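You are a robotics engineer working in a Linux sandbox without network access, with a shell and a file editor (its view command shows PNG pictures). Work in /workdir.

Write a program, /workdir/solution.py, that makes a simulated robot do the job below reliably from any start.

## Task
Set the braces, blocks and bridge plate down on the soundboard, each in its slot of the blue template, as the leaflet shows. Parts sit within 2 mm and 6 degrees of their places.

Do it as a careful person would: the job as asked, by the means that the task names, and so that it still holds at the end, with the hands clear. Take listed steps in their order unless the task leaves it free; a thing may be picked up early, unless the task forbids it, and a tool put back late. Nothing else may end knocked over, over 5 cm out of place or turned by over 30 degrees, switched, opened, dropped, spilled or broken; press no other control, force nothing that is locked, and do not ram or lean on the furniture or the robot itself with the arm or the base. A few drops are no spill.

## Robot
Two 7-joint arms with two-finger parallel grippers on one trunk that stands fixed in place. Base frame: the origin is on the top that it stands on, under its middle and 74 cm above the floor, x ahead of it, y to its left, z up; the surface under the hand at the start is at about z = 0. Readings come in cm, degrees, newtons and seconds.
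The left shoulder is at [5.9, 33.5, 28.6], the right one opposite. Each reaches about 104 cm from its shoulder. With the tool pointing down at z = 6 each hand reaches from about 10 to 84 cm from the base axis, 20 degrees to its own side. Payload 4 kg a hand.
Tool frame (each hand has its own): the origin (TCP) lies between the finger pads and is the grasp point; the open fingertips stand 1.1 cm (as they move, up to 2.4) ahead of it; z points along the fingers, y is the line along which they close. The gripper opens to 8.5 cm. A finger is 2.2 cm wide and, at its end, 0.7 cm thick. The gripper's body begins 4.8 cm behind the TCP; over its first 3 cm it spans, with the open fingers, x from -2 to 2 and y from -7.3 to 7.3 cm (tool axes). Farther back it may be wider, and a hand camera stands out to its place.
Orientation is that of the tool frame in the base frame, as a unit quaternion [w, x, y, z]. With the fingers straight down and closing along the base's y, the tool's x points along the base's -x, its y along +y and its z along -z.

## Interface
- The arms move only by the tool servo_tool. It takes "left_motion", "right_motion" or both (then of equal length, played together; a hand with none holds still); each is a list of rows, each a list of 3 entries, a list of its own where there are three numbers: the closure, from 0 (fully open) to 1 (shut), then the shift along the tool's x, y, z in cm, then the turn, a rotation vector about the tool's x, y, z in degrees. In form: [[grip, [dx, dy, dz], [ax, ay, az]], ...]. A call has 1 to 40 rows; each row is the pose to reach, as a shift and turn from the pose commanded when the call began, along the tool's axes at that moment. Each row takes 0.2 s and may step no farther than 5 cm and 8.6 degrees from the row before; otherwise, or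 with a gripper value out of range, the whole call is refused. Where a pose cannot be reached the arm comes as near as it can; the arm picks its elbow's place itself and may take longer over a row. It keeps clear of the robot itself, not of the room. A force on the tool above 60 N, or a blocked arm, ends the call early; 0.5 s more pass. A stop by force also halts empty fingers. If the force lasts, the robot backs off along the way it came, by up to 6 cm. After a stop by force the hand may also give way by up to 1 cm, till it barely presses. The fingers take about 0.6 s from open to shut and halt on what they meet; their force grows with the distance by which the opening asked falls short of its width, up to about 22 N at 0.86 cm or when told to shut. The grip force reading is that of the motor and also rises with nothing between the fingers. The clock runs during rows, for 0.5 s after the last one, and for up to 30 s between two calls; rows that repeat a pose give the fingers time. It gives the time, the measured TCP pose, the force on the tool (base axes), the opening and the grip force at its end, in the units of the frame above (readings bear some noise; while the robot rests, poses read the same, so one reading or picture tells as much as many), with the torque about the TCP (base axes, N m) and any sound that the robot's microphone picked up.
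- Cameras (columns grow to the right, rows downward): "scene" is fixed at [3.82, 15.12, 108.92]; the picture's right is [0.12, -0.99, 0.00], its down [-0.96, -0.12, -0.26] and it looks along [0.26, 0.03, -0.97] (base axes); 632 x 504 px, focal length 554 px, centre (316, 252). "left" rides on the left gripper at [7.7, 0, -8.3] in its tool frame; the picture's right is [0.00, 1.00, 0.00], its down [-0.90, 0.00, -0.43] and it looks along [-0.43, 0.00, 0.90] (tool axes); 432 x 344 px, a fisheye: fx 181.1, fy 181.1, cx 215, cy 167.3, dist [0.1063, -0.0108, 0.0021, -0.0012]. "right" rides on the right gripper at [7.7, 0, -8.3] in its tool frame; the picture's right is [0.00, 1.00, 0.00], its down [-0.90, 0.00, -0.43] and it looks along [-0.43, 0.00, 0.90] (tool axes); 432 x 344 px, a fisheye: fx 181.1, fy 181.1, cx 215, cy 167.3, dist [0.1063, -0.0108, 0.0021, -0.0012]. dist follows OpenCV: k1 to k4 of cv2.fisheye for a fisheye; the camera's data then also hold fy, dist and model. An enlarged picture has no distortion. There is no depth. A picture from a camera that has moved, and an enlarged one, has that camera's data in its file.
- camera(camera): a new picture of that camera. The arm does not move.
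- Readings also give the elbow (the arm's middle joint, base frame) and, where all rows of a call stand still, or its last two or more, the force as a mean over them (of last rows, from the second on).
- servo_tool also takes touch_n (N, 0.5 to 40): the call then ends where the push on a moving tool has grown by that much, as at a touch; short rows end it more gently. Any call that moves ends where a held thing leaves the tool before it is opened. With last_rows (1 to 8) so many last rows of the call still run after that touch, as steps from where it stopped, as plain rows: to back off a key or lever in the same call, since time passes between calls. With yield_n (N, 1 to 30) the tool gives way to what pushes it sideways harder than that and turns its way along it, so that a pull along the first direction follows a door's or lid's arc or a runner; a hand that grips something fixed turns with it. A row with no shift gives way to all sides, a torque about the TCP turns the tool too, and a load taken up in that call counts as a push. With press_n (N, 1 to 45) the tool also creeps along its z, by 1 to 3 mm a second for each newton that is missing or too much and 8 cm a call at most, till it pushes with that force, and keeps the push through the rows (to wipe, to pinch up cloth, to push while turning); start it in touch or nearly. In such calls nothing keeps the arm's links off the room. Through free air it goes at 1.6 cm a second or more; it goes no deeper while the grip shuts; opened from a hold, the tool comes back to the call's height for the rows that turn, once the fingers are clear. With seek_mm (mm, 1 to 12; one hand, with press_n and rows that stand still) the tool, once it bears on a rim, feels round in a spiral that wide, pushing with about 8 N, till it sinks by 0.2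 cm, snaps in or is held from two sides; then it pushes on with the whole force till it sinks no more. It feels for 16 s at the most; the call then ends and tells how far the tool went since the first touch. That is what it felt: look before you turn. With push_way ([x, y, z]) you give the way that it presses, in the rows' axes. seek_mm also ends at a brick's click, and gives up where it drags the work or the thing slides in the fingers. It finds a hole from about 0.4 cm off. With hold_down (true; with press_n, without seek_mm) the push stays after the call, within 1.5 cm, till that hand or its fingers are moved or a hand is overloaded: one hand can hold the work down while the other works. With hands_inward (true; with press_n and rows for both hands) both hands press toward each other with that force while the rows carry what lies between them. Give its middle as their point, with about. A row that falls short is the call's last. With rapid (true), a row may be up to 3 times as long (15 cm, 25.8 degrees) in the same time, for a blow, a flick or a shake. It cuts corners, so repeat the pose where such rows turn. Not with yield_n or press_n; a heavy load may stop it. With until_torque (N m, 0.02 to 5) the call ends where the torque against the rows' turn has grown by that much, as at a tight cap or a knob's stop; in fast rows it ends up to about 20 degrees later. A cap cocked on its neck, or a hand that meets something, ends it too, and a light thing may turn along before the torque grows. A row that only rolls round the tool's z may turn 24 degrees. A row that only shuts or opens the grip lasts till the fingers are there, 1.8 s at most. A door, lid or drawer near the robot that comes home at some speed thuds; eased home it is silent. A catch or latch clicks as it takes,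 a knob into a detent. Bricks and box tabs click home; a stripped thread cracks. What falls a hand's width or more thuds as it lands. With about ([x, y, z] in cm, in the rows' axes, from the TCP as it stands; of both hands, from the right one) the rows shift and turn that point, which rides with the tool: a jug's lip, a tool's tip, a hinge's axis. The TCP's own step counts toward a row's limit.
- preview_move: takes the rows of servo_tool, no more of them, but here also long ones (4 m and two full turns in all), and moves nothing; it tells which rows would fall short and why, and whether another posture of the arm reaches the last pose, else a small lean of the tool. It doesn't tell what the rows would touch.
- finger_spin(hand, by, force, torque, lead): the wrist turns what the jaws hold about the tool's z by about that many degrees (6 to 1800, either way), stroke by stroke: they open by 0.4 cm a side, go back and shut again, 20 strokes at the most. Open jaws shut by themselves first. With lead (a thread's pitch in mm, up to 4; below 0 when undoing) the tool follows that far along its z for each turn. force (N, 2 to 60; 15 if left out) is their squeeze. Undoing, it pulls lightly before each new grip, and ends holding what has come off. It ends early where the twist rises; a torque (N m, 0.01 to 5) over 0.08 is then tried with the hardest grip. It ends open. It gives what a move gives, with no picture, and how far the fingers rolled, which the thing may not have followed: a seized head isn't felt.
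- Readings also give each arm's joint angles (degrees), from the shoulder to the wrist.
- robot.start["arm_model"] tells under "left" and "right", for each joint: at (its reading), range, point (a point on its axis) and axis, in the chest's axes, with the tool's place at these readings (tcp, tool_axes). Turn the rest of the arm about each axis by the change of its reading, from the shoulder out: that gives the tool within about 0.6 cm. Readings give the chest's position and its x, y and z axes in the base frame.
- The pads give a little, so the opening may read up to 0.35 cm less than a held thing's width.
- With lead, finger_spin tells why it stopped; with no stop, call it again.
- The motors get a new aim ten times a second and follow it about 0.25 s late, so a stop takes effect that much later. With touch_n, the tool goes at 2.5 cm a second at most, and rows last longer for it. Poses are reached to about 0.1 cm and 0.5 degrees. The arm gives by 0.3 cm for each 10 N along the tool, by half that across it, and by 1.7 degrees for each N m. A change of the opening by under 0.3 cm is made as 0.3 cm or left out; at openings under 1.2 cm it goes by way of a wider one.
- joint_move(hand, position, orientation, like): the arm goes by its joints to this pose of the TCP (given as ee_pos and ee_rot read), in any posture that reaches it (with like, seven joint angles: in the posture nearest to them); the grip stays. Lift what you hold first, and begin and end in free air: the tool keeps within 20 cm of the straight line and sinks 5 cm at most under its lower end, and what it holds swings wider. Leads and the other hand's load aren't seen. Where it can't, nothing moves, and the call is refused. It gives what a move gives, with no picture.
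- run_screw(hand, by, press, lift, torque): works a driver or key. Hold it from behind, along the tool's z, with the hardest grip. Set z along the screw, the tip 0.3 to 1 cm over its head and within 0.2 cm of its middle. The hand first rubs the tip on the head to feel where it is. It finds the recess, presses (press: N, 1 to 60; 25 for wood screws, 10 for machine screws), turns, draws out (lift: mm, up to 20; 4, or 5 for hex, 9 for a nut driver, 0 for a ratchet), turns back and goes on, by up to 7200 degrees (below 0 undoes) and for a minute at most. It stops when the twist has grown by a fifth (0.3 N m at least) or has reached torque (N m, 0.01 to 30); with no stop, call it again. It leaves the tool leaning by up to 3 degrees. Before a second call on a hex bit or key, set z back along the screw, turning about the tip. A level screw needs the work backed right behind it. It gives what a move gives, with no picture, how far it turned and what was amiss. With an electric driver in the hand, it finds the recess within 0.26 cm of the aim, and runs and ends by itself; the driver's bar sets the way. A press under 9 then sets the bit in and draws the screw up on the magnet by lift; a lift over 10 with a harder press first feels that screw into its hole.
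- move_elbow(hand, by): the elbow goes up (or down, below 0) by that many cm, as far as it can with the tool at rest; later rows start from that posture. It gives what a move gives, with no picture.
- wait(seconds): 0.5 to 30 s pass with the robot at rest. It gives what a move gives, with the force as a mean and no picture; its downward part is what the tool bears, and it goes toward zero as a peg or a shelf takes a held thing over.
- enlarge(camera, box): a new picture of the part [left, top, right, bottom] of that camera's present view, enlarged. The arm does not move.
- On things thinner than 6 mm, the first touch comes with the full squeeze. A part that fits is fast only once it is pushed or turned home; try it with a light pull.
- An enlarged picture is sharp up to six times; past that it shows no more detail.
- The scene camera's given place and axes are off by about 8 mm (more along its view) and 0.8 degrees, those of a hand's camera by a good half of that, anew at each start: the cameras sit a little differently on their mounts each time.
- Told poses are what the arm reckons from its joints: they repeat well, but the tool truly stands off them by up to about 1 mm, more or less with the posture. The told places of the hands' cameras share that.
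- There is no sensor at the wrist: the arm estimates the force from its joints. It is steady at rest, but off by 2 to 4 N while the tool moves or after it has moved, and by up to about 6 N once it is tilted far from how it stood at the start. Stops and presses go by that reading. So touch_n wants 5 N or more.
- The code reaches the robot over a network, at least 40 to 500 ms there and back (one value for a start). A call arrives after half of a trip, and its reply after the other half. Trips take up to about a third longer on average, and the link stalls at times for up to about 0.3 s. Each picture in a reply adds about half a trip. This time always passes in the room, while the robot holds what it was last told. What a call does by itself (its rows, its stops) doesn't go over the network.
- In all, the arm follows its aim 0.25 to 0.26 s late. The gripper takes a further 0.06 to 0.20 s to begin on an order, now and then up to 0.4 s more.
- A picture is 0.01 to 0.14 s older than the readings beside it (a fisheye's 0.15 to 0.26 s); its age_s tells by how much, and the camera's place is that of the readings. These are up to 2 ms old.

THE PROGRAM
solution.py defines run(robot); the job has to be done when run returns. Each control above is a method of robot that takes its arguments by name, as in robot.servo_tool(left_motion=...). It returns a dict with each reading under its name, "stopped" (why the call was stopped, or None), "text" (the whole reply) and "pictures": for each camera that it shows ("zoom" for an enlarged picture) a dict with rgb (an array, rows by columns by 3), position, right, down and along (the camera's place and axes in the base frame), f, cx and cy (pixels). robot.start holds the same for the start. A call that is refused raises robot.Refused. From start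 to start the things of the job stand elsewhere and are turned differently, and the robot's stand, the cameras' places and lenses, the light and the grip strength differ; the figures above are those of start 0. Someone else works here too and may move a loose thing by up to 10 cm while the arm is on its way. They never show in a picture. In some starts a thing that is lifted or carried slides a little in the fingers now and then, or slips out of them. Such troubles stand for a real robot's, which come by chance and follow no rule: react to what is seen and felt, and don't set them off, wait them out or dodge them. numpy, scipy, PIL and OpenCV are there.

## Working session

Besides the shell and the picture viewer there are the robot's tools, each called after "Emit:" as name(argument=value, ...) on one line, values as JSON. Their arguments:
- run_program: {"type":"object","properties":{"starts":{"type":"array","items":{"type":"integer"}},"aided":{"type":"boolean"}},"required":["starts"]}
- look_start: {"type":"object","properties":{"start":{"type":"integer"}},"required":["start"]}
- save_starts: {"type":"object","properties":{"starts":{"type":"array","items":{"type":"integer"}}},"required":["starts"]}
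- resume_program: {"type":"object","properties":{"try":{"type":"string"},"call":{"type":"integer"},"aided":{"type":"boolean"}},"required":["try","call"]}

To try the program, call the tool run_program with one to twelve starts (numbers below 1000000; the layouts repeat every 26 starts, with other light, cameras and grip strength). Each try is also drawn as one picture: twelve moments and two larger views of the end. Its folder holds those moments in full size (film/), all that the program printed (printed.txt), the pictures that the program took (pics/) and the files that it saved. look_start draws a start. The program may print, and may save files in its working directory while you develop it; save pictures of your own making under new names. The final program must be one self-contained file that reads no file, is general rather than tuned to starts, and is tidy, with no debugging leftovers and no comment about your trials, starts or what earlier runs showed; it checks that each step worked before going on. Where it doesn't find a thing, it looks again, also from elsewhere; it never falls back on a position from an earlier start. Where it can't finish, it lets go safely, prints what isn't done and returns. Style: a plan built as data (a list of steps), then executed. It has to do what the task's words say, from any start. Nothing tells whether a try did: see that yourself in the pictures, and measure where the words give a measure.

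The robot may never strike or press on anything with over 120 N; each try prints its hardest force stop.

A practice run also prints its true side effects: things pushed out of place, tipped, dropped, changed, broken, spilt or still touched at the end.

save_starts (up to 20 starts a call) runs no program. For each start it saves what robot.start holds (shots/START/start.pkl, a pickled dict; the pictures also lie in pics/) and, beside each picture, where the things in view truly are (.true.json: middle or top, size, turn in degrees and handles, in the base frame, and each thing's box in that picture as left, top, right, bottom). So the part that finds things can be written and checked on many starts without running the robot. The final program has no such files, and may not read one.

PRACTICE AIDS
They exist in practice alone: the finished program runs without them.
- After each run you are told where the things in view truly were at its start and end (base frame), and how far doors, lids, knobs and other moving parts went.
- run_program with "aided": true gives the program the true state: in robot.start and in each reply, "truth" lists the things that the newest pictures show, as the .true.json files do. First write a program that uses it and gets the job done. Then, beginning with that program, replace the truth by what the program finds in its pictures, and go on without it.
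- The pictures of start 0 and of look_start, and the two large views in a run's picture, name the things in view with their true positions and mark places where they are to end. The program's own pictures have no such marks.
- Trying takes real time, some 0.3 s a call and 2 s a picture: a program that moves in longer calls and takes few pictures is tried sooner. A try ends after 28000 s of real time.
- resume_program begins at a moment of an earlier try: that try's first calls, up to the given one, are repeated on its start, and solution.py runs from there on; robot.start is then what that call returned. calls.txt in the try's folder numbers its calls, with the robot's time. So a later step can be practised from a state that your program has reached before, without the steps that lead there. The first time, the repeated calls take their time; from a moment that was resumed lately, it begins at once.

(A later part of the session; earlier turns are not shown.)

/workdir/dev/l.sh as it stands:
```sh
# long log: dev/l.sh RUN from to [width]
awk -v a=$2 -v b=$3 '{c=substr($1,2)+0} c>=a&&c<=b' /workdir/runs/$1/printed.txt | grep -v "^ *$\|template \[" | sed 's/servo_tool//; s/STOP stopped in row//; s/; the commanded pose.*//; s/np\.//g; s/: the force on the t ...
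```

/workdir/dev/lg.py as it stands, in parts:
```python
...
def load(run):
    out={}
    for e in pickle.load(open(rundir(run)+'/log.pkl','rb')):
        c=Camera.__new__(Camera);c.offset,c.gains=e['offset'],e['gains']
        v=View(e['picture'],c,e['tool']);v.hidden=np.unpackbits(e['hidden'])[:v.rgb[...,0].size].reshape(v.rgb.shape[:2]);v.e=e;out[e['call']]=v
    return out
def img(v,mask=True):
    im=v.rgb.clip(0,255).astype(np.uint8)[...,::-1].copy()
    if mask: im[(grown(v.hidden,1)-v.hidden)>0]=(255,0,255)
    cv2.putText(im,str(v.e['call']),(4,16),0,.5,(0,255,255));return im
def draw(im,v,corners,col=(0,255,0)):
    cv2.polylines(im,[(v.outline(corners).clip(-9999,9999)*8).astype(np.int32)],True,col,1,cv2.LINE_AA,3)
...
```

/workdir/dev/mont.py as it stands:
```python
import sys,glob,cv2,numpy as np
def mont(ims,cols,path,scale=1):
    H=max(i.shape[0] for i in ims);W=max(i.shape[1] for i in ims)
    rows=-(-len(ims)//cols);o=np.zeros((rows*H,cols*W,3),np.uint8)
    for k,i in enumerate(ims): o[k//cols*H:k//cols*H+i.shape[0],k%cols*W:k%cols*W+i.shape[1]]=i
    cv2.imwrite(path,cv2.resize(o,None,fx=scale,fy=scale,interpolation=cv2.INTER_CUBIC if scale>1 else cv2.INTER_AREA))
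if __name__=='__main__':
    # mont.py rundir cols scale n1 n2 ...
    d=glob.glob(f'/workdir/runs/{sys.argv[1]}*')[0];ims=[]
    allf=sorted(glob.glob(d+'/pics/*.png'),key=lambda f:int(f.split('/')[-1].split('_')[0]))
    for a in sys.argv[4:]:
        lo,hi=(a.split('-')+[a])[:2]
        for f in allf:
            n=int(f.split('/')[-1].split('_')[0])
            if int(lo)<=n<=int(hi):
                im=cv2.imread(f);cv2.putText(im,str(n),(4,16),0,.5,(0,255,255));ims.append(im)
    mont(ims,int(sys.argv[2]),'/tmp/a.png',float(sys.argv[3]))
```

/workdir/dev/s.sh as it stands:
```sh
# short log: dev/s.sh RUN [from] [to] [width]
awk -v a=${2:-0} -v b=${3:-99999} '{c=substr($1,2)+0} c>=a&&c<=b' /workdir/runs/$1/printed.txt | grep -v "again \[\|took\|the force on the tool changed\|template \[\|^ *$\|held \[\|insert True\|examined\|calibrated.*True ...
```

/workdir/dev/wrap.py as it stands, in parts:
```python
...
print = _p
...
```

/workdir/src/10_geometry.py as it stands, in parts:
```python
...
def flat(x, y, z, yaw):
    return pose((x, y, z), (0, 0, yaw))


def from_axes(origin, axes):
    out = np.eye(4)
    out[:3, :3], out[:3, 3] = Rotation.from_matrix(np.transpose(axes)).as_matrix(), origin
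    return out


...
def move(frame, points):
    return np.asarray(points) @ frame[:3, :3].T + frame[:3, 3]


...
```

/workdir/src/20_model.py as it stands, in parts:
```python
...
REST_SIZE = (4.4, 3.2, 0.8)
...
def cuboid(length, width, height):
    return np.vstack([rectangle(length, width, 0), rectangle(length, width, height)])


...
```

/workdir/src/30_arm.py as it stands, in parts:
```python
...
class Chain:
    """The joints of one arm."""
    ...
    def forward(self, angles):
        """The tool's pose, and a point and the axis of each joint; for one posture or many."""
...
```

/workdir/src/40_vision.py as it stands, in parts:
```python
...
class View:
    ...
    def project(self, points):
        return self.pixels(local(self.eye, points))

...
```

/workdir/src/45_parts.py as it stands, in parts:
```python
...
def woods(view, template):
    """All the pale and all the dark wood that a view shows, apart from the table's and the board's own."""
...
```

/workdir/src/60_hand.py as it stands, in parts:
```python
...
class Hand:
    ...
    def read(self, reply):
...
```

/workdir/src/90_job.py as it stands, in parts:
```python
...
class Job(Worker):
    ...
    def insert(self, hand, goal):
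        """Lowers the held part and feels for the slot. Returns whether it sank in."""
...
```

```bash
cd /workdir; cat dev/lg.py dev/offline.py dev/t_note.py; cat /tmp/x6.py
```

```text
import pickle,sys,glob
sys.path.insert(0,'/workdir');sys.path.insert(0,'/workdir/dev')
exec(''.join(open(f).read() for f in sorted(glob.glob('/workdir/src/[0-9]*.py'))))
from mont import mont
np.set_printoptions(precision=2,suppress=True,linewidth=220)
SH={s.shape.name:s.shape for s in PLAN}
def rundir(run):
    return sorted(glob.glob(f'/workdir/runs/{run}*'))[0]
def load(run):
    out={}
    for e in pickle.load(open(rundir(run)+'/log.pkl','rb')):
        c=Camera.__new__(Camera);c.offset,c.gains=e['offset'],e['gains']
        v=View(e['picture'],c,e['tool']);v.hidden=np.unpackbits(e['hidden'])[:v.rgb[...,0].size].reshape(v.rgb.shape[:2]);v.e=e;out[e['call']]=v
    return out
def img(v,mask=True):
    im=v.rgb.clip(0,255).astype(np.uint8)[...,::-1].copy()
    if mask: im[(grown(v.hidden,1)-v.hidden)>0]=(255,0,255)
    cv2.putText(im,str(v.e['call']),(4,16),0,.5,(0,255,255));return im
def draw(im,v,corners,col=(0,255,0)):
    cv2.polylines(im,[(v.outline(corners).clip(-9999,9999)*8).astype(np.int32)],True,col,1,cv2.LINE_AA,3)
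def dots(im,px,col=(0,0,255)):
    for p in px: cv2.circle(im,tuple((p*8).astype(int).tolist()),8,col,-1,cv2.LINE_AA,3)
if __name__=='__main__' and sys.argv[0].endswith('lg.py'):
    V=load(sys.argv[1]);ims=[]
    for a in sys.argv[4:]:
        lo,hi=(a.split('-')+[a])[:2]
        for k,v in V.items():
            if int(lo)<=k<=int(hi):
                im=img(v);ims.append(im)
                if v.e['load']: draw(im,v,move(v.tool@v.e['held'],SH[v.e['load']].corners))
                for n,f,*_ in v.e["loose"]:
                    if local(v.eye,f[:3,3])[2]>5: draw(im,v,move(f,SH[n].corners),(255,255,0))
    mont(ims,int(sys.argv[2]),'/tmp/a.png',float(sys.argv[3]))
import pickle,sys,time,glob
sys.path.insert(0,'/workdir');sys.path.insert(0,'/workdir/dev')
exec(''.join(open(f).read() for f in sorted(glob.glob('/workdir/src/[0-9]*.py'))))
np.set_printoptions(precision=1,suppress=True,linewidth=220)
TR=pickle.load(open('/workdir/dev/truth.pkl','rb'))
SH={s.shape.name:s.shape for s in PLAN}
class R: pass
def part_of(t):
    sh=SH[t['name']];return Part(standing(sh),flat(*t['centre'][:2],.8*(sh is PLATE),t['yaw']+(90 if sh in(TAIL_BLOCK,NECK_BLOCK,PLATE) and t['size'][0]<t['size'][1] else 0)),True)
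def make(s):
    r=R();r.start=pickle.load(open(f'/workdir/shots/{s}/start.pkl','rb'))
    j=Job(r)
    for h in j.hands: h.angles=PARKING.copy();j.able.append(h)
    T=j.room.template
    c={2:(20.7,23.85),4:(35.7,28.85)}.get(s,(35.74,-1.23) if T[1,3]>-6 else (35.74,-11.23))
    j.room.template=flat(*c,1.85,-90);j.room.walls=Walls([h.overview for h in j.hands],j.room.template)
    j.room.loose=[part_of(t) for t in TR[s] if t['name'] in SH]
    j.room.rests=[shifted(p.frame,(0,0,-.8)) for p in j.room.loose if p.shape is PLATE]
    u=local(j.room.template,TABLE_GRID)
    j.room.bare=(u[...,0]<5)&(u[...,1]>-45)&(TABLE_GRID[...,0]>-5)&(j.room.walls.gaps(np.c_[TABLE_GRID.reshape(-1,3),np.zeros(TABLE_GRID.size//3)]).reshape(u.shape[:2])>0.6)
    return j
def describe(g):
    z=g.tool[:3,2];return f'cost{g.cost:.1f} lean({np.degrees(np.arcsin(z[0])):.0f},{np.degrees(np.arcsin(z[1])):.0f}) x{g.tool[0,3]+2.4*z[0]:.1f} w{g.width:.1f}'
def snap(run,call):
    d=sorted(glob.glob(f'/workdir/runs/{run}*'))[0]
    first,snaps=pickle.load(open(d+'/snaps.pkl','rb'));sn=snaps[max(c for c in snaps if c<=call)]
    r=R();r.start=first;job=Job(r);room=job.room
    for h in job.hands:
        h.camera.offset,h.asked,h.aim=sn['hands'][h.name][:3];h.angles=PARKING.copy()
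    room.template,room.rests,room.bare=sn['template'],sn['rests'],sn['bare']
    room.walls=Walls([h.overview for h in job.hands],room.template)
    job.able=[h for h in job.hands if h.name in sn['able']]
    room.loose=[Part(stances_of(SH[n])[k],foot,known) for n,f,k,foot,known in sn['loose']]
    room.seated={PLAN[k]:Part(standing(PLAN[k].shape),room.template@PLAN[k].seat) for k in sn['seated']}
    return job,PLAN[sn['step']]
exec(open('/workdir/dev/lg.py').read().split("if __name__")[0])
import time
TR=pickle.load(open('/workdir/dev/truth.pkl','rb'))
run=sys.argv[1];V=load(run);s=int(rundir(run).split('start')[-1])%26
first,snaps=pickle.load(open(rundir(run)+'/snaps.pkl','rb'))
class R:pass
r=R();r.start=first;job=Job(r);room=job.room;room.template=list(snaps.values())[0]['template'];room.walls=Walls([h.overview for h in job.hands],room.template)
last={e.e['hand']:e.camera.offset for e in V.values()}
def label(p,truth):
    t=min(truth,key=lambda t:np.linalg.norm(np.array(t['centre'][:2])-p.middle[:2]));return '%s%s %s z%.1f | %s %.2f'%(p.shape.name,'' if p.stance.standing else ' FALLEN',p.middle[:2],p.foot[2,3],'ok' if t['name'].replace('slim','wide')==p.shape.name else 'WRONG '+t['name'],np.linalg.norm(np.array(t['centre'][:2])-p.middle[:2]))
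for c,v in V.items():
    if c>int(sys.argv[2]):break
    v.camera.offset=last[v.e['hand']];v.hidden[[0,-1]]=v.hidden[:,[0,-1]]=1
    room.seated={PLAN[k]:Part(standing(PLAN[k].shape),room.template@PLAN[k].seat) for k in v.e['seated']}
    if v.e['load']: continue
    old=list(room.loose);job.hints=[];t=time.time();d=job.note(v);truth=(v.e['truth'] or [])+TR[s]
    out=['+'+label(p,truth) for p in room.loose if p not in old]+['-'+label(p,truth) for p in old if p not in room.loose]+['?'+label(p,truth) for p in d]
    if out or len(sys.argv)>3: print(c,v.eye[:3,3].round(),len(room.loose),'%.1fs'%(time.time()-t),'; '.join(out),'hints',[h[:2].round().tolist() for h in job.hints])
RESUME=('/workdir/runs/026_start16',314)
def _rest(job,k):
    job.persist(lambda: job.do(PLAN[k]), 6)
    job.persist(job.withdraw, 4)
```

```bash
cd /workdir; sh dev/l.sh 031_start17 429 540 | grep -v "examined" | head -40; python3 - <<'E'
import sys; sys.path.insert(0,'dev')
from lg import *
V=load('031_start17')
print([c for c in V if 400<c<830])
for c in V:
    if c in (429,) or 485<c<545 or 735<c<810:
        t=[(x['centre'],round(x['yaw']),x.get('tilt')) for x in V[c].e['truth'] or [] if x['name']=='short brace' and x['centre'][2]>1.5 and x['centre'][1]>-7.5]
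        print(c,t)
E
```

```text
[429 262s]    discovered short brace FALLEN1 [41.19  9.56  1.85] 159.4 0.95
[435 267s] take short brace [27.14 40.19  0.  ] 167.8 left cost 1.2 lean [12. -0.] x -0.1 open 2.0
[437 268s]    again [-0.4  2.   0. ] mm [0.   0.   0.16] deg
[441 269s]    again [-0.1  0.2  0. ] mm [0.   0.   0.02] deg
[448 274s]    took w=0.60
[453 277s]    held [ 0.3 -0.6  0. ] mm [ 0.    0.   -0.24] deg
[456 279s]    insert True [-0.4  0.   0.9] mm [-0.08 -0.17 -0.07] deg dz -1.0 [1.9 1.1 4. ]
[461 281s]    seated? [True_]
[461 281s] STEP 4 short brace 10
[467 285s] take short brace [20.58 39.83  0.  ] 70.4 right cost 1.2 lean [12. -0.] x -0.1 open 2.0
[469 285s]    again [-0.5  0.2  0. ] mm [ 0.    0.   -0.27] deg
[473 287s]    again [ 0.5 -0.   0. ] mm [ 0.  0. -0.] deg
[480 290s]    took w=0.55
[484 294s]    held [ 1.1 -0.6  0. ] mm [-0.   0.  -0.4] deg
[485 294s]    near [44.23  3.76  7.03]
[490 296s]    seated? [False_]
[494 298s]    seated? [False_]
[503 302s] Trouble: the short brace does not sit in its slot.
[506 303s]    overview ?++-
[510 306s]    overview +?+-
[514 308s]    seated? [False_]
[517 309s]    seated? [False_]
[517 309s] Trouble: the short brace has come out of its slot.
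[526 313s] STEP 3 short brace 11
[529 316s] take short brace [41.54  0.76  1.45] -45.1 right cost 0.0 lean [0. 0.] x -0.0 open 2.0
[531 317s]    again [0. 0. 0.] mm [0. 0. 0.] deg
[535 318s]    again [0. 0. 0.] mm [0. 0. 0.] deg
[537 319s]      {'touch_n': 7}  2 (right hand)
[537 319s]    near [41.54  0.76  2.1 ]
[537 319s] Trouble: the fingers met something at the short brace.
[538 319s] STEP 3 short brace 10
[402, 406, 420, 424, 427, 429, 431, 437, 441, 453, 461, 469, 473, 484, 490, 494, 497, 499, 501, 503, 506, 510, 514, 517, 520, 522, 524, 526, 531, 535, 541, 543, 545, 548, 550, 553, 555, 557, 560, 562, 565, 567, 569, 572, 574, 577, 579, 582, 584, 586, 590, 594, 608, 610, 612, 614, 617, 619, 622, 624, 626, 628, 631, 633, 636, 638, 641, 643, 645, 649, 653, 683, 687, 691, 693, 698, 702, 716, 729, 734, 738, 744, 746, 748, 751, 753, 758, 762, 767, 771, 775, 777, 779, 782, 784, 786, 789, 791, 793, 797, 799, 802, 804, 808, 811, 813, 816, 818, 822, 825, 827]
429 [([41.3, 9.6, 2.2], -21, 90), ([41.6, -5.4, 2.5], 88, 0)]
490 [([41.6, 2.1, 2.2], 101, 90), ([41.3, 9.6, 2.2], -21, 90), ([41.6, -5.4, 2.5], 88, 0), ([40.9, -0.1, 2.2], -49, 90)]
494 [([41.6, 2.1, 2.2], 101, 90), ([41.3, 9.6, 2.2], -21, 90), ([41.6, -5.4, 2.5], 88, 0), ([40.9, -0.1, 2.2], -49, 90)]
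497 [([41.6, 2.1, 2.2], 101, 90), ([41.3, 9.6, 2.2], -21, 90), ([41.6, -5.4, 2.5], 88, 0), ([40.9, -0.1, 2.2], -49, 90)]
499 [([41.6, 2.1, 2.2], 101, 90), ([41.3, 9.6, 2.2], -21, 90), ([41.6, -5.4, 2.5], 88, 0), ([40.9, -0.1, 2.2], -49, 90)]
501 [([41.6, 2.1, 2.2], 101, 90), ([41.3, 9.6, 2.2], -21, 90), ([41.6, -5.4, 2.5], 88, 0), ([40.9, -0.1, 2.2], -49, 90)]
503 [([41.6, 2.1, 2.2], 101, 90), ([41.3, 9.6, 2.2], -21, 90), ([41.6, -5.4, 2.5], 88, 0), ([40.9, -0.1, 2.2], -49, 90)]
506 [([41.6, 2.1, 2.2], 101, 90), ([41.3, 9.6, 2.2], -21, 90), ([41.6, -5.4, 2.5], 88, 0), ([40.9, -0.1, 2.2], -49, 90)]
510 [([41.6, 2.1, 2.2], 101, 90), ([41.3, 9.6, 2.2], -21, 90), ([41.6, -5.4, 2.5], 88, 0), ([40.9, -0.1, 2.2], -49, 90)]
514 [([41.6, 2.1, 2.2], 101, 90), ([41.3, 9.6, 2.2], -21, 90), ([41.6, -5.4, 2.5], 88, 0), ([40.9, -0.1, 2.2], -49, 90)]
517 [([41.6, 2.1, 2.2], 101, 90), ([41.3, 9.6, 2.2], -21, 90), ([41.6, -5.4, 2.5], 88, 0), ([40.9, -0.1, 2.2], -49, 90)]
520 [([41.6, 2.1, 2.2], 101, 90), ([41.3, 9.6, 2.2], -21, 90), ([41.6, -5.4, 2.5], 88, 0), ([40.9, -0.1, 2.2], -49, 90)]
522 [([41.6, 2.1, 2.2], 101, 90), ([41.3, 9.6, 2.2], -21, 90), ([41.6, -5.4, 2.5], 88, 0), ([40.9, -0.1, 2.2], -49, 90)]
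524 [([41.6, 2.1, 2.2], 101, 90), ([41.3, 9.6, 2.2], -21, 90), ([41.6, -5.4, 2.5], 88, 0), ([40.9, -0.1, 2.2], -49, 90)]
526 [([41.6, 2.1, 2.2], 101, 90), ([41.3, 9.6, 2.2], -21, 90), ([41.6, -5.4, 2.5], 88, 0), ([40.9, -0.1, 2.2], -49, 90)]
531 [([41.6, 2.1, 2.2], 101, 90), ([41.3, 9.6, 2.2], -21, 90), ([41.6, -5.4, 2.5], 88, 0), ([40.9, -0.1, 2.2], -49, 90)]
535 [([41.6, 2.1, 2.2], 101, 90), ([41.3, 9.6, 2.2], -21, 90), ([41.6, -5.4, 2.5], 88, 0), ([40.9, -0.1, 2.2], -49, 90)]
541 [([41.6, 2.1, 2.2], 101, 90), ([41.3, 9.6, 2.2], -21, 90), ([41.6, -5.4, 2.5], 88, 0), ([40.9, -0.1, 2.2], -49, 90)]
543 [([41.6, 2.1, 2.2], 101, 90), ([41.3, 9.6, 2.2], -21, 90), ([41.6, -5.4, 2.5], 88, 0), ([40.9, -0.1, 2.2], -49, 90)]
738 [([42.9, 3.5, 2.2], 100, 90), ([41.3, 9.6, 2.2], -21, 90), ([41.6, -5.4, 2.5], 88, 0), ([41.7, 0.9, 2.1], -45, 0)]
744 [([43.0, 3.6, 2.2], 100, 90), ([41.3, 9.6, 2.2], -21, 90), ([41.6, -5.4, 2.5], 88, 0), ([41.7, 0.9, 2.1], -45, 0)]
746 [([43.0, 3.6, 2.2], 100, 90), ([41.3, 9.6, 2.2], -21, 90), ([41.6, -5.4, 2.5], 88, 0), ([41.7, 0.9, 2.1], -45, 0)]
748 [([43.0, 3.6, 2.2], 100, 90), ([41.3, 9.6, 2.2], -21, 90), ([41.6, -5.4, 2.5], 88, 0), ([41.7, 0.9, 2.1], -45, 0)]
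751 [([43.0, 3.6, 2.2], 100, 90), ([41.3, 9.6, 2.2], -21, 90), ([41.6, -5.4, 2.5], 88, 0), ([41.7, 0.9, 2.1], -45, 0)]
753 [([43.0, 3.6, 2.2], 100, 90), ([41.3, 9.6, 2.2], -21, 90), ([41.6, -5.4, 2.5], 88, 0), ([41.7, 0.9, 2.1], -45, 0)]
758 [([43.0, 3.6, 2.2], 100, 90), ([41.3, 9.6, 2.2], -21, 90), ([41.6, -5.4, 2.5], 88, 0), ([41.7, 0.9, 2.1], -45, 0)]
762 [([43.0, 3.6, 2.2], 100, 90), ([41.3, 9.6, 2.2], -21, 90), ([41.6, -5.4, 2.5], 88, 0), ([41.7, 0.9, 2.1], -45, 0)]
767 [([43.0, 3.6, 2.2], 100, 90), ([41.3, 9.6, 2.2], -21, 90), ([41.6, -5.4, 2.5], 88, 0), ([41.7, 0.9, 2.1], -45, 0)]
771 [([43.0, 3.6, 2.2], 100, 90), ([41.3, 9.6, 2.2], -21, 90), ([41.6, -5.4, 2.5], 88, 0), ([41.7, 0.9, 2.1], -45, 0)]
775 [([43.0, 3.6, 2.2], 100, 90), ([41.3, 9.6, 2.2], -21, 90), ([41.6, -5.4, 2.5], 88, 0), ([41.7, 0.9, 2.1], -45, 0)]
777 [([43.0, 3.6, 2.2], 100, 90), ([41.3, 9.6, 2.2], -21, 90), ([41.6, -5.4, 2.5], 88, 0), ([41.7, 0.9, 2.1], -45, 0)]
779 [([43.0, 3.6, 2.2], 100, 90), ([41.3, 9.6, 2.2], -21, 90), ([41.6, -5.4, 2.5], 88, 0), ([41.7, 0.9, 2.1], -45, 0)]
782 [([43.0, 3.6, 2.2], 100, 90), ([41.3, 9.6, 2.2], -21, 90), ([41.6, -5.4, 2.5], 88, 0), ([41.7, 0.9, 2.1], -45, 0)]
784 [([43.0, 3.6, 2.2], 100, 90), ([41.3, 9.6, 2.2], -21, 90), ([41.6, -5.4, 2.5], 88, 0), ([41.7, 0.9, 2.1], -45, 0)]
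786 [([43.0, 3.6, 2.2], 100, 90), ([41.3, 9.6, 2.2], -21, 90), ([41.6, -5.4, 2.5], 88, 0), ([41.7, 0.9, 2.1], -45, 0)]
789 [([43.0, 3.6, 2.2], 100, 90), ([41.3, 9.6, 2.2], -21, 90), ([41.6, -5.4, 2.5], 88, 0), ([41.7, 0.9, 2.1], -45, 0)]
791 [([43.0, 3.6, 2.2], 100, 90), ([41.3, 9.6, 2.2], -21, 90), ([41.6, -5.4, 2.5], 88, 0), ([41.7, 0.9, 2.1], -45, 0)]
793 [([43.0, 3.6, 2.2], 100, 90), ([41.3, 9.6, 2.2], -21, 90), ([41.6, -5.4, 2.5], 88, 0), ([41.7, 0.9, 2.1], -45, 0)]
797 [([43.0, 3.6, 2.2], 100, 90), ([41.3, 9.6, 2.2], -21, 90), ([41.6, -5.4, 2.5], 88, 0), ([41.7, 0.9, 2.1], -45, 0)]
799 [([43.0, 3.6, 2.2], 100, 90), ([41.3, 9.6, 2.2], -21, 90), ([41.6, -5.4, 2.5], 88, 0), ([41.7, 0.9, 2.1], -45, 0)]
802 [([43.0, 3.6, 2.2], 100, 90), ([41.3, 9.6, 2.2], -21, 90), ([41.6, -5.4, 2.5], 88, 0), ([41.7, 0.9, 2.1], -45, 0)]
804 [([43.0, 3.6, 2.2], 100, 90), ([41.3, 9.6, 2.2], -21, 90), ([41.6, -5.4, 2.5], 88, 0), ([41.7, 0.9, 2.1], -45, 0)]
808 [([43.0, 3.6, 2.2], 100, 90), ([41.3, 9.6, 2.2], -21, 90), ([41.6, -5.4, 2.5], 88, 0), ([41.7, 0.9, 2.1], -45, 0)]
```

```bash
cd /workdir; python3 dev/lg.py 031_start17 4 0.75 484 490 503 520 522 531 751 758 762 771 802 808
```

```text
(no output)
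```

View /tmp/a.png

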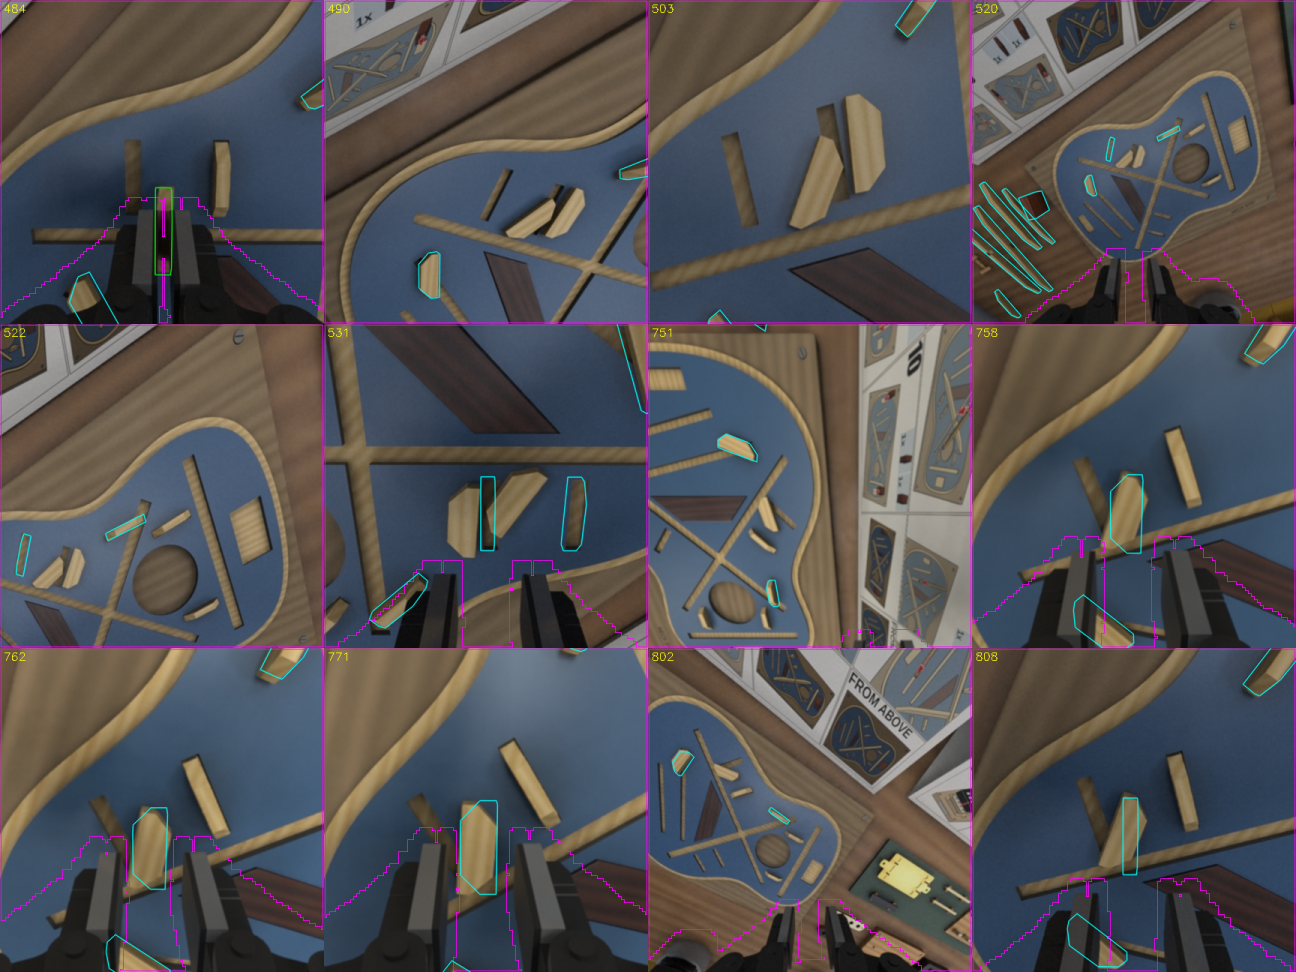

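```bash
cd /workdir; cat > /tmp/m1.py <<'E'
import sys; sys.path.insert(0,'/workdir/dev')
from lg import *
V=load(sys.argv[1]);ims=[]
for c in map(int,sys.argv[2:]):
    v=V[c];pale,dark=woods(v,v.e['template']);im=img(v,False)
    im[pale.clear==0]=im[pale.clear==0]*0.5+np.array((90,0,0))
    im[pale.mask>0]=im[pale.mask>0]*0.6+np.array((0,100,0))
    im[dark.mask>0]=im[dark.mask>0]*0.6+np.array((0,0,120))
    for x,y in pale.rim: im[y,x]=(0,255,255)
    ims.append(im)
mont(ims,3,'/tmp/a.png',1.0)
E
timeout 100 python3 /tmp/m1.py 031_start17 503 751 758 762 802 808
```

```text
(no output)
```

View /tmp/a.png

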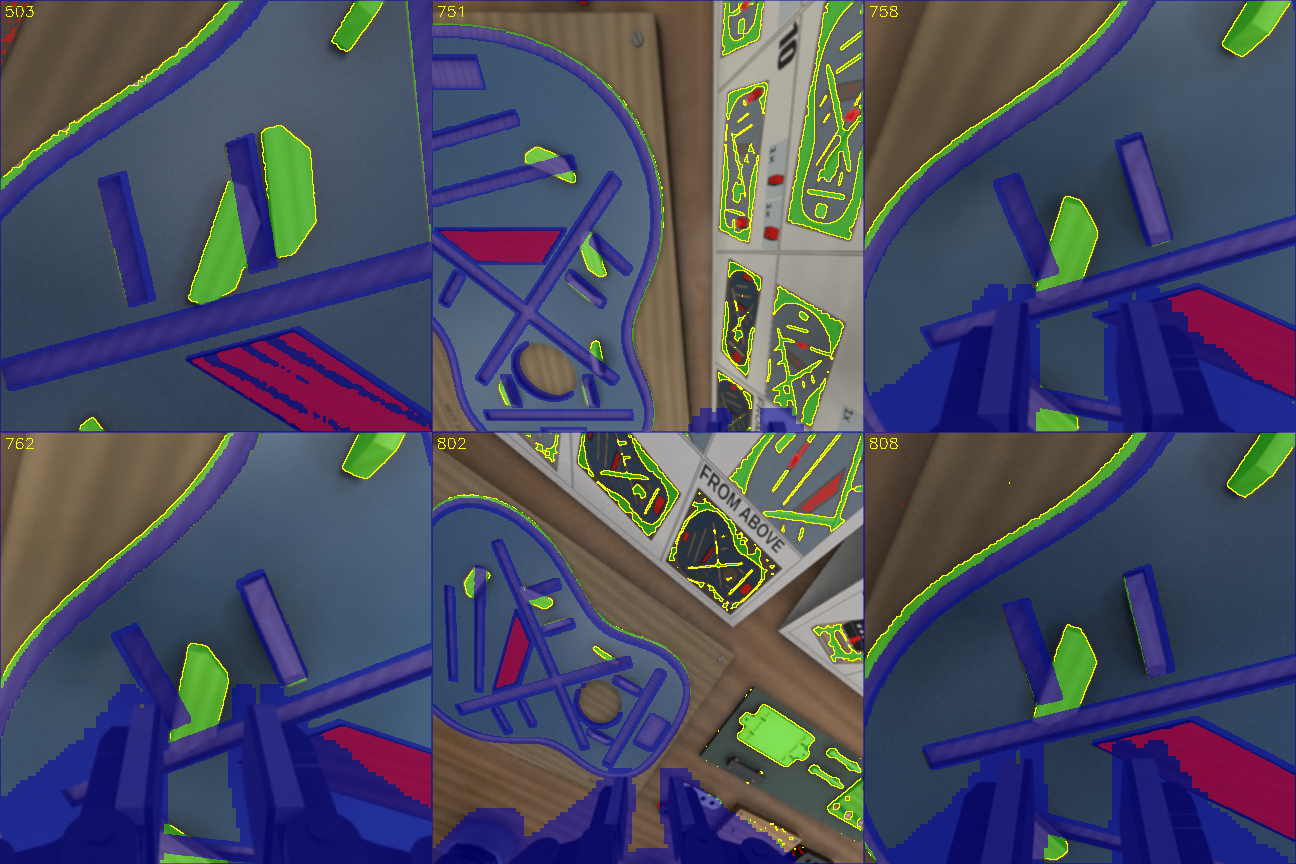

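```bash
cd /workdir; sh dev/s.sh 031_start18 | cut -c1-110 | head -60; echo; sh dev/s.sh 031_start19 | cut -c1-110| head -40; echo; sh dev/s.sh 031_start20 | grep -v "overview\|seated" | cut -c1-110| head -50
```

```text
[54 38s] BENCH DROP bridge plate [41.44 11.26  9.6 ]
[56 39s] Trouble: the bridge plate slipped out of the fingers.
[59 41s]    discovered bridge plate [41.36 10.22  0.  ] 3.6 0.78
[63 43s] Trouble: there is no room for the fingers at the bridge plate.
[78 52s] set down transverse bar [17.  3.  0.] 90.0
[83 59s] rub left [41.13 10.14  3.23] [0. 1. 0.]
[90 65s] Trouble: the bridge plate had to be dragged clear.
[93 66s]    discovered bridge plate [41.62 11.05  0.  ] 4.7 0.75
[128 83s]    seated? [None]
[178 107s] BENCH DROP short brace [31.98 -8.24 10.23]
[180 108s] Trouble: the short brace slipped out of the fingers.
[183 109s]    overview ?+
[186 112s]    overview ++
[191 115s]    discovered short brace FALLEN1 [ 31.23 -10.33   1.85] -64.5 0.98
[243 140s] BENCH DROP short brace [55.11 30.94 10.08]
[245 141s] Trouble: the short brace slipped out of the fingers.
[248 142s]    discovered short brace FALLEN1 [60.44 30.1   0.  ] -96.3 0.91
[333 191s] BENCH DROP short brace [ 31.18 -10.36   9.57]
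[335 192s] Trouble: the short brace slipped out of the fingers.
[961 620s] end
Traceback (most recent call last):
  File "solution.py", line 2129, in f
    self.last = out = getattr(self.r, n)(**k)
                      ~~~~~~~~~~~~~~~~~~^^^^^
Refused: it found no way there; nothing moved
During handling of the above exception, another exception occurred:
Traceback (most recent call last):
  File "solution.py", line 2193, in run
    _rest(*_resumed(robot)) if RESUME else _run(robot)
                                           ~~~~^^^^^^^
  File "solution.py", line 2095, in run
    job.persist(job.work, 3 * ATTEMPTS)
    ~~~~~~~~~~~^^^^^^^^^^^^^^^^^^^^^^^^
  File "solution.py", line 2047, in persist
    if action():
       ~~~~~~^^
  File "solution.py", line 2080, in work
    return not all(self.do(step) for step in self.undone()) or self.inspect()
               ~~~^^^^^^^^^^^^^^^^^^^^^^^^^^^^^^^^^^^^^^^^^
  File "solution.py", line 2080, in <genexpr>
    return not all(self.do(step) for step in self.undone()) or self.inspect()
                   ~~~~~~~^^^^^^
  File "solution.py", line 2109, in new
    r = old(*a, **k)
  File "solution.py", line 2070, in do
    if self.search(lambda: step.shape.size[0] not in self.missing()):
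       ~~~~~~~~~~~^^^^^^^^^^^^^^^^^^^^^^^^^^^^^^^^^^^^^^^^^^^^^^^^^^
  File "solution.py", line 1675, in search
    self.examine(spot, eyes if repeats[argmin(costs)] else [])
    ~~~~~~~~~~~~^^^^^^^^^^^^^^^^^^^^^^^^^^^^^^^^^^^^^^^^^^^^^^^^^
  File "solution.py", line 2109, in new

[52 35s]    grip missed: 0.00 for 2.40
[53 36s] Trouble: the fingers missed the bridge plate.
[57 37s]    discovered bridge plate [42.93 31.94  0.  ] 12.1 0.78
[74 42s]    grip missed: 3.20 for 2.40
[75 43s] Trouble: the fingers missed the bridge plate.
[79 44s]    discovered bridge plate [43.06 31.84  0.  ] 14.3 0.76
[95 51s] BENCH DROP bridge plate [43.25 31.95  9.56]
[97 52s] Trouble: the bridge plate slipped out of the fingers.
[100 53s]    discovered bridge plate [43.68 31.47  0.  ] 34.4 0.68
[112 58s] Trouble: the fingers met something at the bridge plate.
[116 59s]    discovered bridge plate [43.52 31.41  0.  ] 33.9 0.70
[132 65s]    grip missed: 3.28 for 2.40
[133 66s] Trouble: the fingers missed the bridge plate.
[144 71s]    discovered bridge plate [43.01 31.23  0.  ] 31.7 0.79
[158 77s]    grip missed: 3.28 for 2.40
[159 77s] Trouble: the fingers missed the bridge plate.
[163 79s]    discovered bridge plate [43.4  31.22  0.  ] 30.3 0.77
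[177 84s]    grip missed: 3.28 for 2.40
[178 85s] Trouble: the fingers missed the bridge plate.
[182 87s]    discovered bridge plate [43.41 31.15  0.  ] 28.0 0.76
[192 90s] Trouble: the fingers met something at the bridge plate.
[196 92s]    discovered bridge plate [43.43 31.16  0.  ] 28.9 0.77
[196 92s]    discovered transverse bar [43.7  19.17  0.  ] -179.8 0.80
[206 96s] Trouble: the fingers met something at the bridge plate.
[210 98s]    discovered bridge plate [43.47 31.13  0.  ] 29.0 0.77
[225 107s]    grip missed: 3.28 for 2.40
[226 107s] Trouble: the fingers missed the bridge plate.
[237 113s]    discovered bridge plate [43.05 30.88  0.  ] 25.8 0.80
[247 119s] Trouble: the fingers met something at the bridge plate.
[251 121s]    discovered bridge plate [43.61 30.95  0.  ] 27.2 0.69
[263 127s] Trouble: the fingers met something at the bridge plate.
[274 133s]    discovered bridge plate [43.1  30.92  0.  ] 26.0 0.78
[289 141s] set down wide cross brace [35. 12.  0.] 0.0
[310 155s] set down short brace [32. 30.  0.] 30.0
[317 160s] Not done: bridge plate, short brace, short brace, short brace, short brace, short brace, short brac
[317 160s] end

[167 91s] BENCH DROP short brace [49.58 10.22 10.09]
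[169 92s] Trouble: the short brace slipped out of the fingers.
[172 93s]    discovered short brace [49.66 10.96  0.  ] 157.1 0.80
[252 131s] BENCH DROP short brace [20.29 17.32 10.26]
[254 131s] Trouble: the short brace slipped out of the fingers.
[257 133s]    discovered short brace [20.54 17.35  0.  ] 117.8 0.79
[440 228s] set down short tone bar [29. 21.  0.] 60.0
[466 246s] BENCH DROP short tone bar [31.65 14.83 10.18]
[468 247s] Trouble: the short tone bar slipped out of the fingers.
[479 254s]    discovered short tone bar [32.39 13.7   0.  ] -137.1 0.78
[578 298s] Trouble: the neck block is not where it was.
[581 299s]    discovered neck block [16.61 14.2   0.  ] 125.4 0.83
[601 308s] BENCH DROP neck block [16.69 14.07 11.83]
[603 309s] Trouble: the neck block slipped out of the fingers.
[606 310s]    discovered neck block [16.34 13.83  0.  ] -58.0 0.80
[647 329s] All parts sit in their slots.
[647 329s] end
```

```bash
cd /workdir; sh dev/l.sh 031_start19 0 60 150| grep -v examined | head -30; python3 - <<'E'
import sys; sys.path.insert(0,'dev')
from lg import *
V=load('031_start19')
for c in V:
    if c<140:
        t=[(x['name'][:8],x['centre'],round(x['yaw']),x.get('tilt')) for x in V[c].e['truth'] or [] if 'plate' in x['name'] or 'rest' in x['name']]
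        print(c,t, [r[:3,3] for r in V[c].e['rests'] or []])
E
python3 dev/lg.py 031_start19 4 0.75 36-70 100-112
```

```text
[16 14s] calibrated right True [-0.17 -0.27  0.28] [-0.03  0.2  -0.34] [ 35.79 -11.19   1.85] -90.1 3
[31 25s] calibrated left True [0.11 0.05 0.45] [-0.5   0.39 -0.41] [ 35.6  -11.1    1.85] -90.0 5
[38 29s] STEP 0 bridge plate 14
[40 30s] take bridge plate [42.75 32.32  0.8 ] 11.8 left cost 0.0 lean [-0.  0.] x 0.0 open 3.8
[42 31s]    again [-0.6  0.1  0. ] mm [0.   0.   0.22] deg
[46 33s]    again [0.2 0.1 0. ] mm [ 0.    0.   -0.01] deg
[52 35s]    grip missed: 0.00 for 2.40
[53 36s]    near [42.71 32.33  1.05]
[53 36s] Trouble: the fingers missed the bridge plate.
[54 36s] STEP 0 bridge plate 13
[57 37s]    discovered bridge plate [42.93 31.94  0.  ] 12.1 0.78
[59 38s] take bridge plate [42.93 31.94  0.  ] 12.1 left cost 0.0 lean [-0.  0.] x 0.0 open 3.8
7 [('bridge p', [43.0, 32.3, 1.1], -78, 0), ('plate re', [43.0, 32.3, 0.4], -78, 0)] []
10 [('bridge p', [43.0, 32.3, 1.1], -78, 0)] []
13 [('bridge p', [43.0, 32.3, 1.1], -78, 0)] []
16 [('bridge p', [43.0, 32.3, 1.1], -78, 0)] []
22 [('bridge p', [43.0, 32.3, 1.1], -78, 0), ('plate re', [43.0, 32.3, 0.4], -78, 0)] []
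25 [('bridge p', [43.0, 32.3, 1.1], -78, 0), ('base pla', [43.9, -41.4, 2.2], -90, 0)] []
28 [('bridge p', [43.0, 32.3, 1.1], -78, 0), ('plate re', [43.0, 32.3, 0.4], -78, 0)] []
31 [('bridge p', [43.0, 32.3, 1.1], -78, 0)] []
35 [('bridge p', [43.0, 32.3, 1.1], -78, 0), ('plate re', [43.0, 32.3, 0.4], -78, 0)] []
38 [('bridge p', [43.0, 32.3, 1.1], -78, 0), ('plate re', [43.0, 32.3, 0.4], -78, 0)] [array([42.79, 32.36,  0.  ])]
42 [('bridge p', [43.0, 32.3, 1.1], -78, 0), ('plate re', [43.0, 32.3, 0.4], -78, 0)] [array([42.79, 32.36,  0.  ])]
46 [('bridge p', [43.0, 32.3, 1.1], -78, 0), ('plate re', [43.0, 32.3, 0.4], -78, 0)] [array([42.79, 32.36,  0.  ])]
57 [('bridge p', [43.1, 31.9, 1.1], -78, 0), ('plate re', [43.1, 31.9, 0.4], -78, 0)] []
61 [('bridge p', [43.1, 31.9, 1.1], -78, 0), ('plate re', [43.1, 31.9, 0.4], -78, 0)] []
65 [('bridge p', [43.1, 31.9, 1.1], -78, 0), ('plate re', [43.1, 31.9, 0.4], -78, 0)] []
79 [('bridge p', [43.1, 31.8, 1.1], -76, 0), ('plate re', [43.1, 31.9, 0.4], -78, 0)] []
84 [('bridge p', [43.1, 31.8, 1.1], -76, 0), ('plate re', [43.1, 31.9, 0.4], -78, 0)] []
88 [('bridge p', [43.1, 31.8, 1.1], -76, 0), ('plate re', [43.1, 31.9, 0.4], -78, 0)] []
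100 [('bridge p', [43.5, 31.4, 1.1], -58, 0), ('plate re', [43.1, 31.9, 0.4], -78, 0)] []
102 [('bridge p', [43.5, 31.4, 1.1], -58, 0), ('plate re', [43.1, 31.9, 0.4], -78, 0)] []
106 [('bridge p', [43.5, 31.4, 1.1], -58, 0), ('plate re', [43.1, 31.9, 0.4], -78, 0)] []
110 [('bridge p', [43.5, 31.4, 1.1], -58, 0), ('plate re', [43.1, 31.9, 0.4], -78, 0)] []
116 [('bridge p', [43.5, 31.4, 1.1], -57, 0), ('plate re', [43.1, 31.9, 0.4], -77, 0)] []
118 [('bridge p', [43.5, 31.4, 1.1], -57, 0), ('plate re', [43.1, 31.9, 0.4], -77, 0)] []
122 [('bridge p', [43.5, 31.4, 1.1], -57, 0), ('plate re', [43.1, 31.9, 0.4], -77, 0)] []
126 [('bridge p', [43.5, 31.4, 1.1], -57, 0), ('plate re', [43.1, 31.9, 0.4], -77, 0)] []
137 [('bridge p', [43.5, 31.3, 1.1], -58, 0), ('plate re', [43.1, 31.8, 0.4], -78, 0)] []
139 [('bridge p', [43.5, 31.3, 1.1], -58, 0), ('plate re', [43.1, 31.8, 0.4], -78, 0)] []
```

View /tmp/a.png

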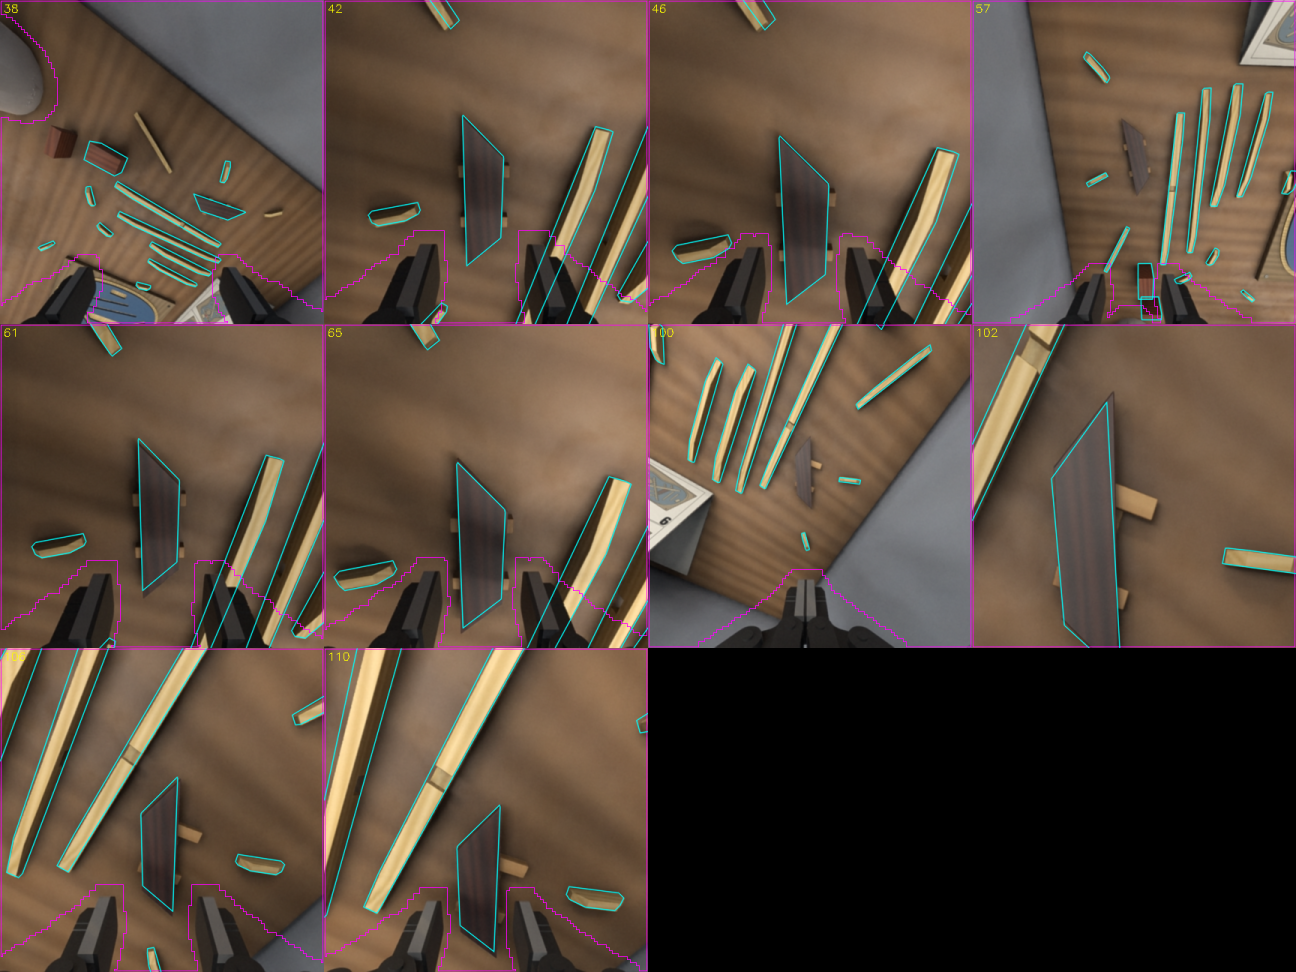

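```bash
cd /workdir; ls runs/031_start19 | head; sed -n 44,56p runs/031_start19/calls.txt | cut -c1-260; python3 - <<'E'
import sys; sys.path.insert(0,'dev')
from lg import *
A=pickle.load(open('runs/031_start19/ang.pkl','rb'))
first,snaps=pickle.load(open('runs/031_start19/snaps.pkl','rb'))
ch=Chain(first["arm_model"]['left'], from_axes(first["chest position"], first["chest axes"]))
for c,n,a,_,_ in A:
    if 44<=c<=54 and a['left_joint angles']: print(c,n,np.array(a['left_joint angles']),ch.forward(a['left_joint angles'])[0][:3,3],a['left_elbow'])
E
```

```text
ang.pkl
calls.txt
film
film.png
log.pkl
pics
printed.txt
snaps.pkl
solution.py
44 104.1 s servo_tool
45 105.2 s wait
46 105.3 s enlarge
47 106.2 s servo_tool
48 107.8 s servo_tool
49 108.6 s servo_tool
50 109.6 s servo_tool
51 111.0 s servo_tool
52 112.4 s servo_tool
53 114.0 s servo_tool
54 115.4 s servo_tool
55 117.4 s joint_move
56 118.5 s wait
44 servo_tool [  0.7  31.4  -0.4 120.6   0.6  28.1 -13.3] [42.58 32.31  5.82] [27.9, 33.32, 64.49]
45 wait [  0.7  31.4  -0.4 120.6   0.6  28.1 -13.3] [42.58 32.31  5.82] [27.9, 33.32, 64.49]
47 servo_tool [  0.5  31.4  -0.4 120.5   0.6  28.2 -13.2] [42.63 32.44  5.84] [27.9, 33.32, 64.49]
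48 servo_tool [  0.6  35.   -0.3 121.3   0.6  23.7 -13.2] [42.73 32.42  3.34] [30.22, 33.29, 63.02]
49 servo_tool [  0.6  35.   -0.3 121.3   0.6  23.7 -13.2] [42.73 32.42  3.34] [30.08, 33.3, 63.11]
50 servo_tool [  0.6  35.   -0.3 121.3   0.6  23.7 -13.2] [42.73 32.42  3.34] [30.08, 33.3, 63.11]
51 servo_tool [  0.5  34.6  -0.4 121.3   0.6  24.  -13.1] [42.74 32.41  3.6 ] [29.89, 33.31, 63.19]
52 servo_tool [  0.3  34.6  -0.6 121.4   0.4  23.9 -13. ] [42.69 32.33  3.58] [29.9, 33.4, 63.21]
53 servo_tool [  0.5  34.6  -0.5 121.4   0.5  23.9 -13.1] [42.69 32.31  3.58] [29.9, 33.33, 63.21]
54 servo_tool [  0.3  26.9  -0.6 119.2   0.3  33.8 -12.9] [42.58 32.37  9.09] [25.0, 33.39, 66.09]
```

```bash
cd /workdir; grep -l "missed the bridge" runs/*/printed.txt; grep -h -A9 "take bridge plate" runs/0[12]*/printed.txt runs/03*/printed.txt | grep "took\|missed" | awk '{print $3,$4,$5}' | sort | uniq -c; python3 - <<'E'
import sys; sys.path.insert(0,'dev')
from lg import *
import glob,re
for d in sorted(glob.glob('runs/*/ang.pkl')):
    d=d[:-8]
    A=pickle.load(open(d+'/ang.pkl','rb'))
    first,snaps=pickle.load(open(d+'/snaps.pkl','rb'))
    L=open(d+'/printed.txt').read().split('\n')
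    for i,l in enumerate(L):
        if 'take bridge' in l:
            h='left' if 'left' in l else 'right';ch=Chain(first["arm_model"][h], from_axes(first["chest position"], first["chest axes"]))
            c0=int(l[1:].split()[0])
            print(d[5:],c0,[round(ch.forward(a[h+'_joint angles'])[0][2,3],2) for c,n,a,_,_ in A if c0+8<=c<=c0+13 and a[h+'_joint angles']])
            break
E
```

```text
runs/011_start0/printed.txt
runs/015_start3/printed.txt
runs/031_start19/printed.txt
      6 Trouble: the fingers
      1 grip missed: 0.00
      1 grip missed: 3.20
      4 grip missed: 3.28
      1 missed the bridge
      5 the fingers missed
      1 took w=0.88 
      8 took w=2.39 
     15 took w=2.40 
      7 took w=2.41 
      3 took w=2.42 
031_start17 53 [np.float64(3.33), np.float64(3.39), np.float64(3.33), np.float64(3.34), np.float64(3.34), np.float64(3.33)]
031_start18 40 [np.float64(3.32), np.float64(3.32), np.float64(3.32), np.float64(3.32), np.float64(3.32), np.float64(9.58)]
031_start19 40 [np.float64(3.34), np.float64(3.34), np.float64(3.34), np.float64(3.6), np.float64(3.58), np.float64(3.58)]
031_start20 57 [np.float64(3.3), np.float64(3.36), np.float64(3.36), np.float64(3.36), np.float64(3.36), np.float64(9.63)]
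```

```bash
cd /workdir; ls runs/031_start19/film | head -3; python3 - <<'E'
import sys; sys.path.insert(0,'dev')
from lg import *
V=load('031_start19')
print([t for t in V[42].e['truth'] if 'plate' in t['name']])
ims=[]
for c in (42,46,102):
    v=V[c];im=img(v,False)
    t=[t for t in v.e['truth'] if 'plate rest' in t['name']][0]
    f=flat(*t['centre'][:2],0,t['yaw']+90)
    p=v.project(f[:3,3]).astype(int)
    draw(im,v,move(f,cuboid(*REST_SIZE)))
    ims.append(cv2.resize(im[max(0,p[1]-100):p[1]+100,p[0]-100:p[0]+100],(500,500),interpolation=cv2.INTER_CUBIC))
mont(ims,3,'/tmp/a.png',1)
E
```

```text
00_0s.png
01_25s.png
02_51s.png
[{'name': 'bridge plate', 'centre': [43.0, 32.3, 1.1], 'size': [2.4, 10.4, 0.5], 'yaw': -78.0, 'tilt': 0, 'foot_top_z': [0.8, 1.3]}, {'name': 'plate rest', 'centre': [43.0, 32.3, 0.4], 'size': [3.2, 4.4, 0.8], 'yaw': -78.0, 'tilt': 0, 'foot_top_z': [0.0, 0.8]}]
```

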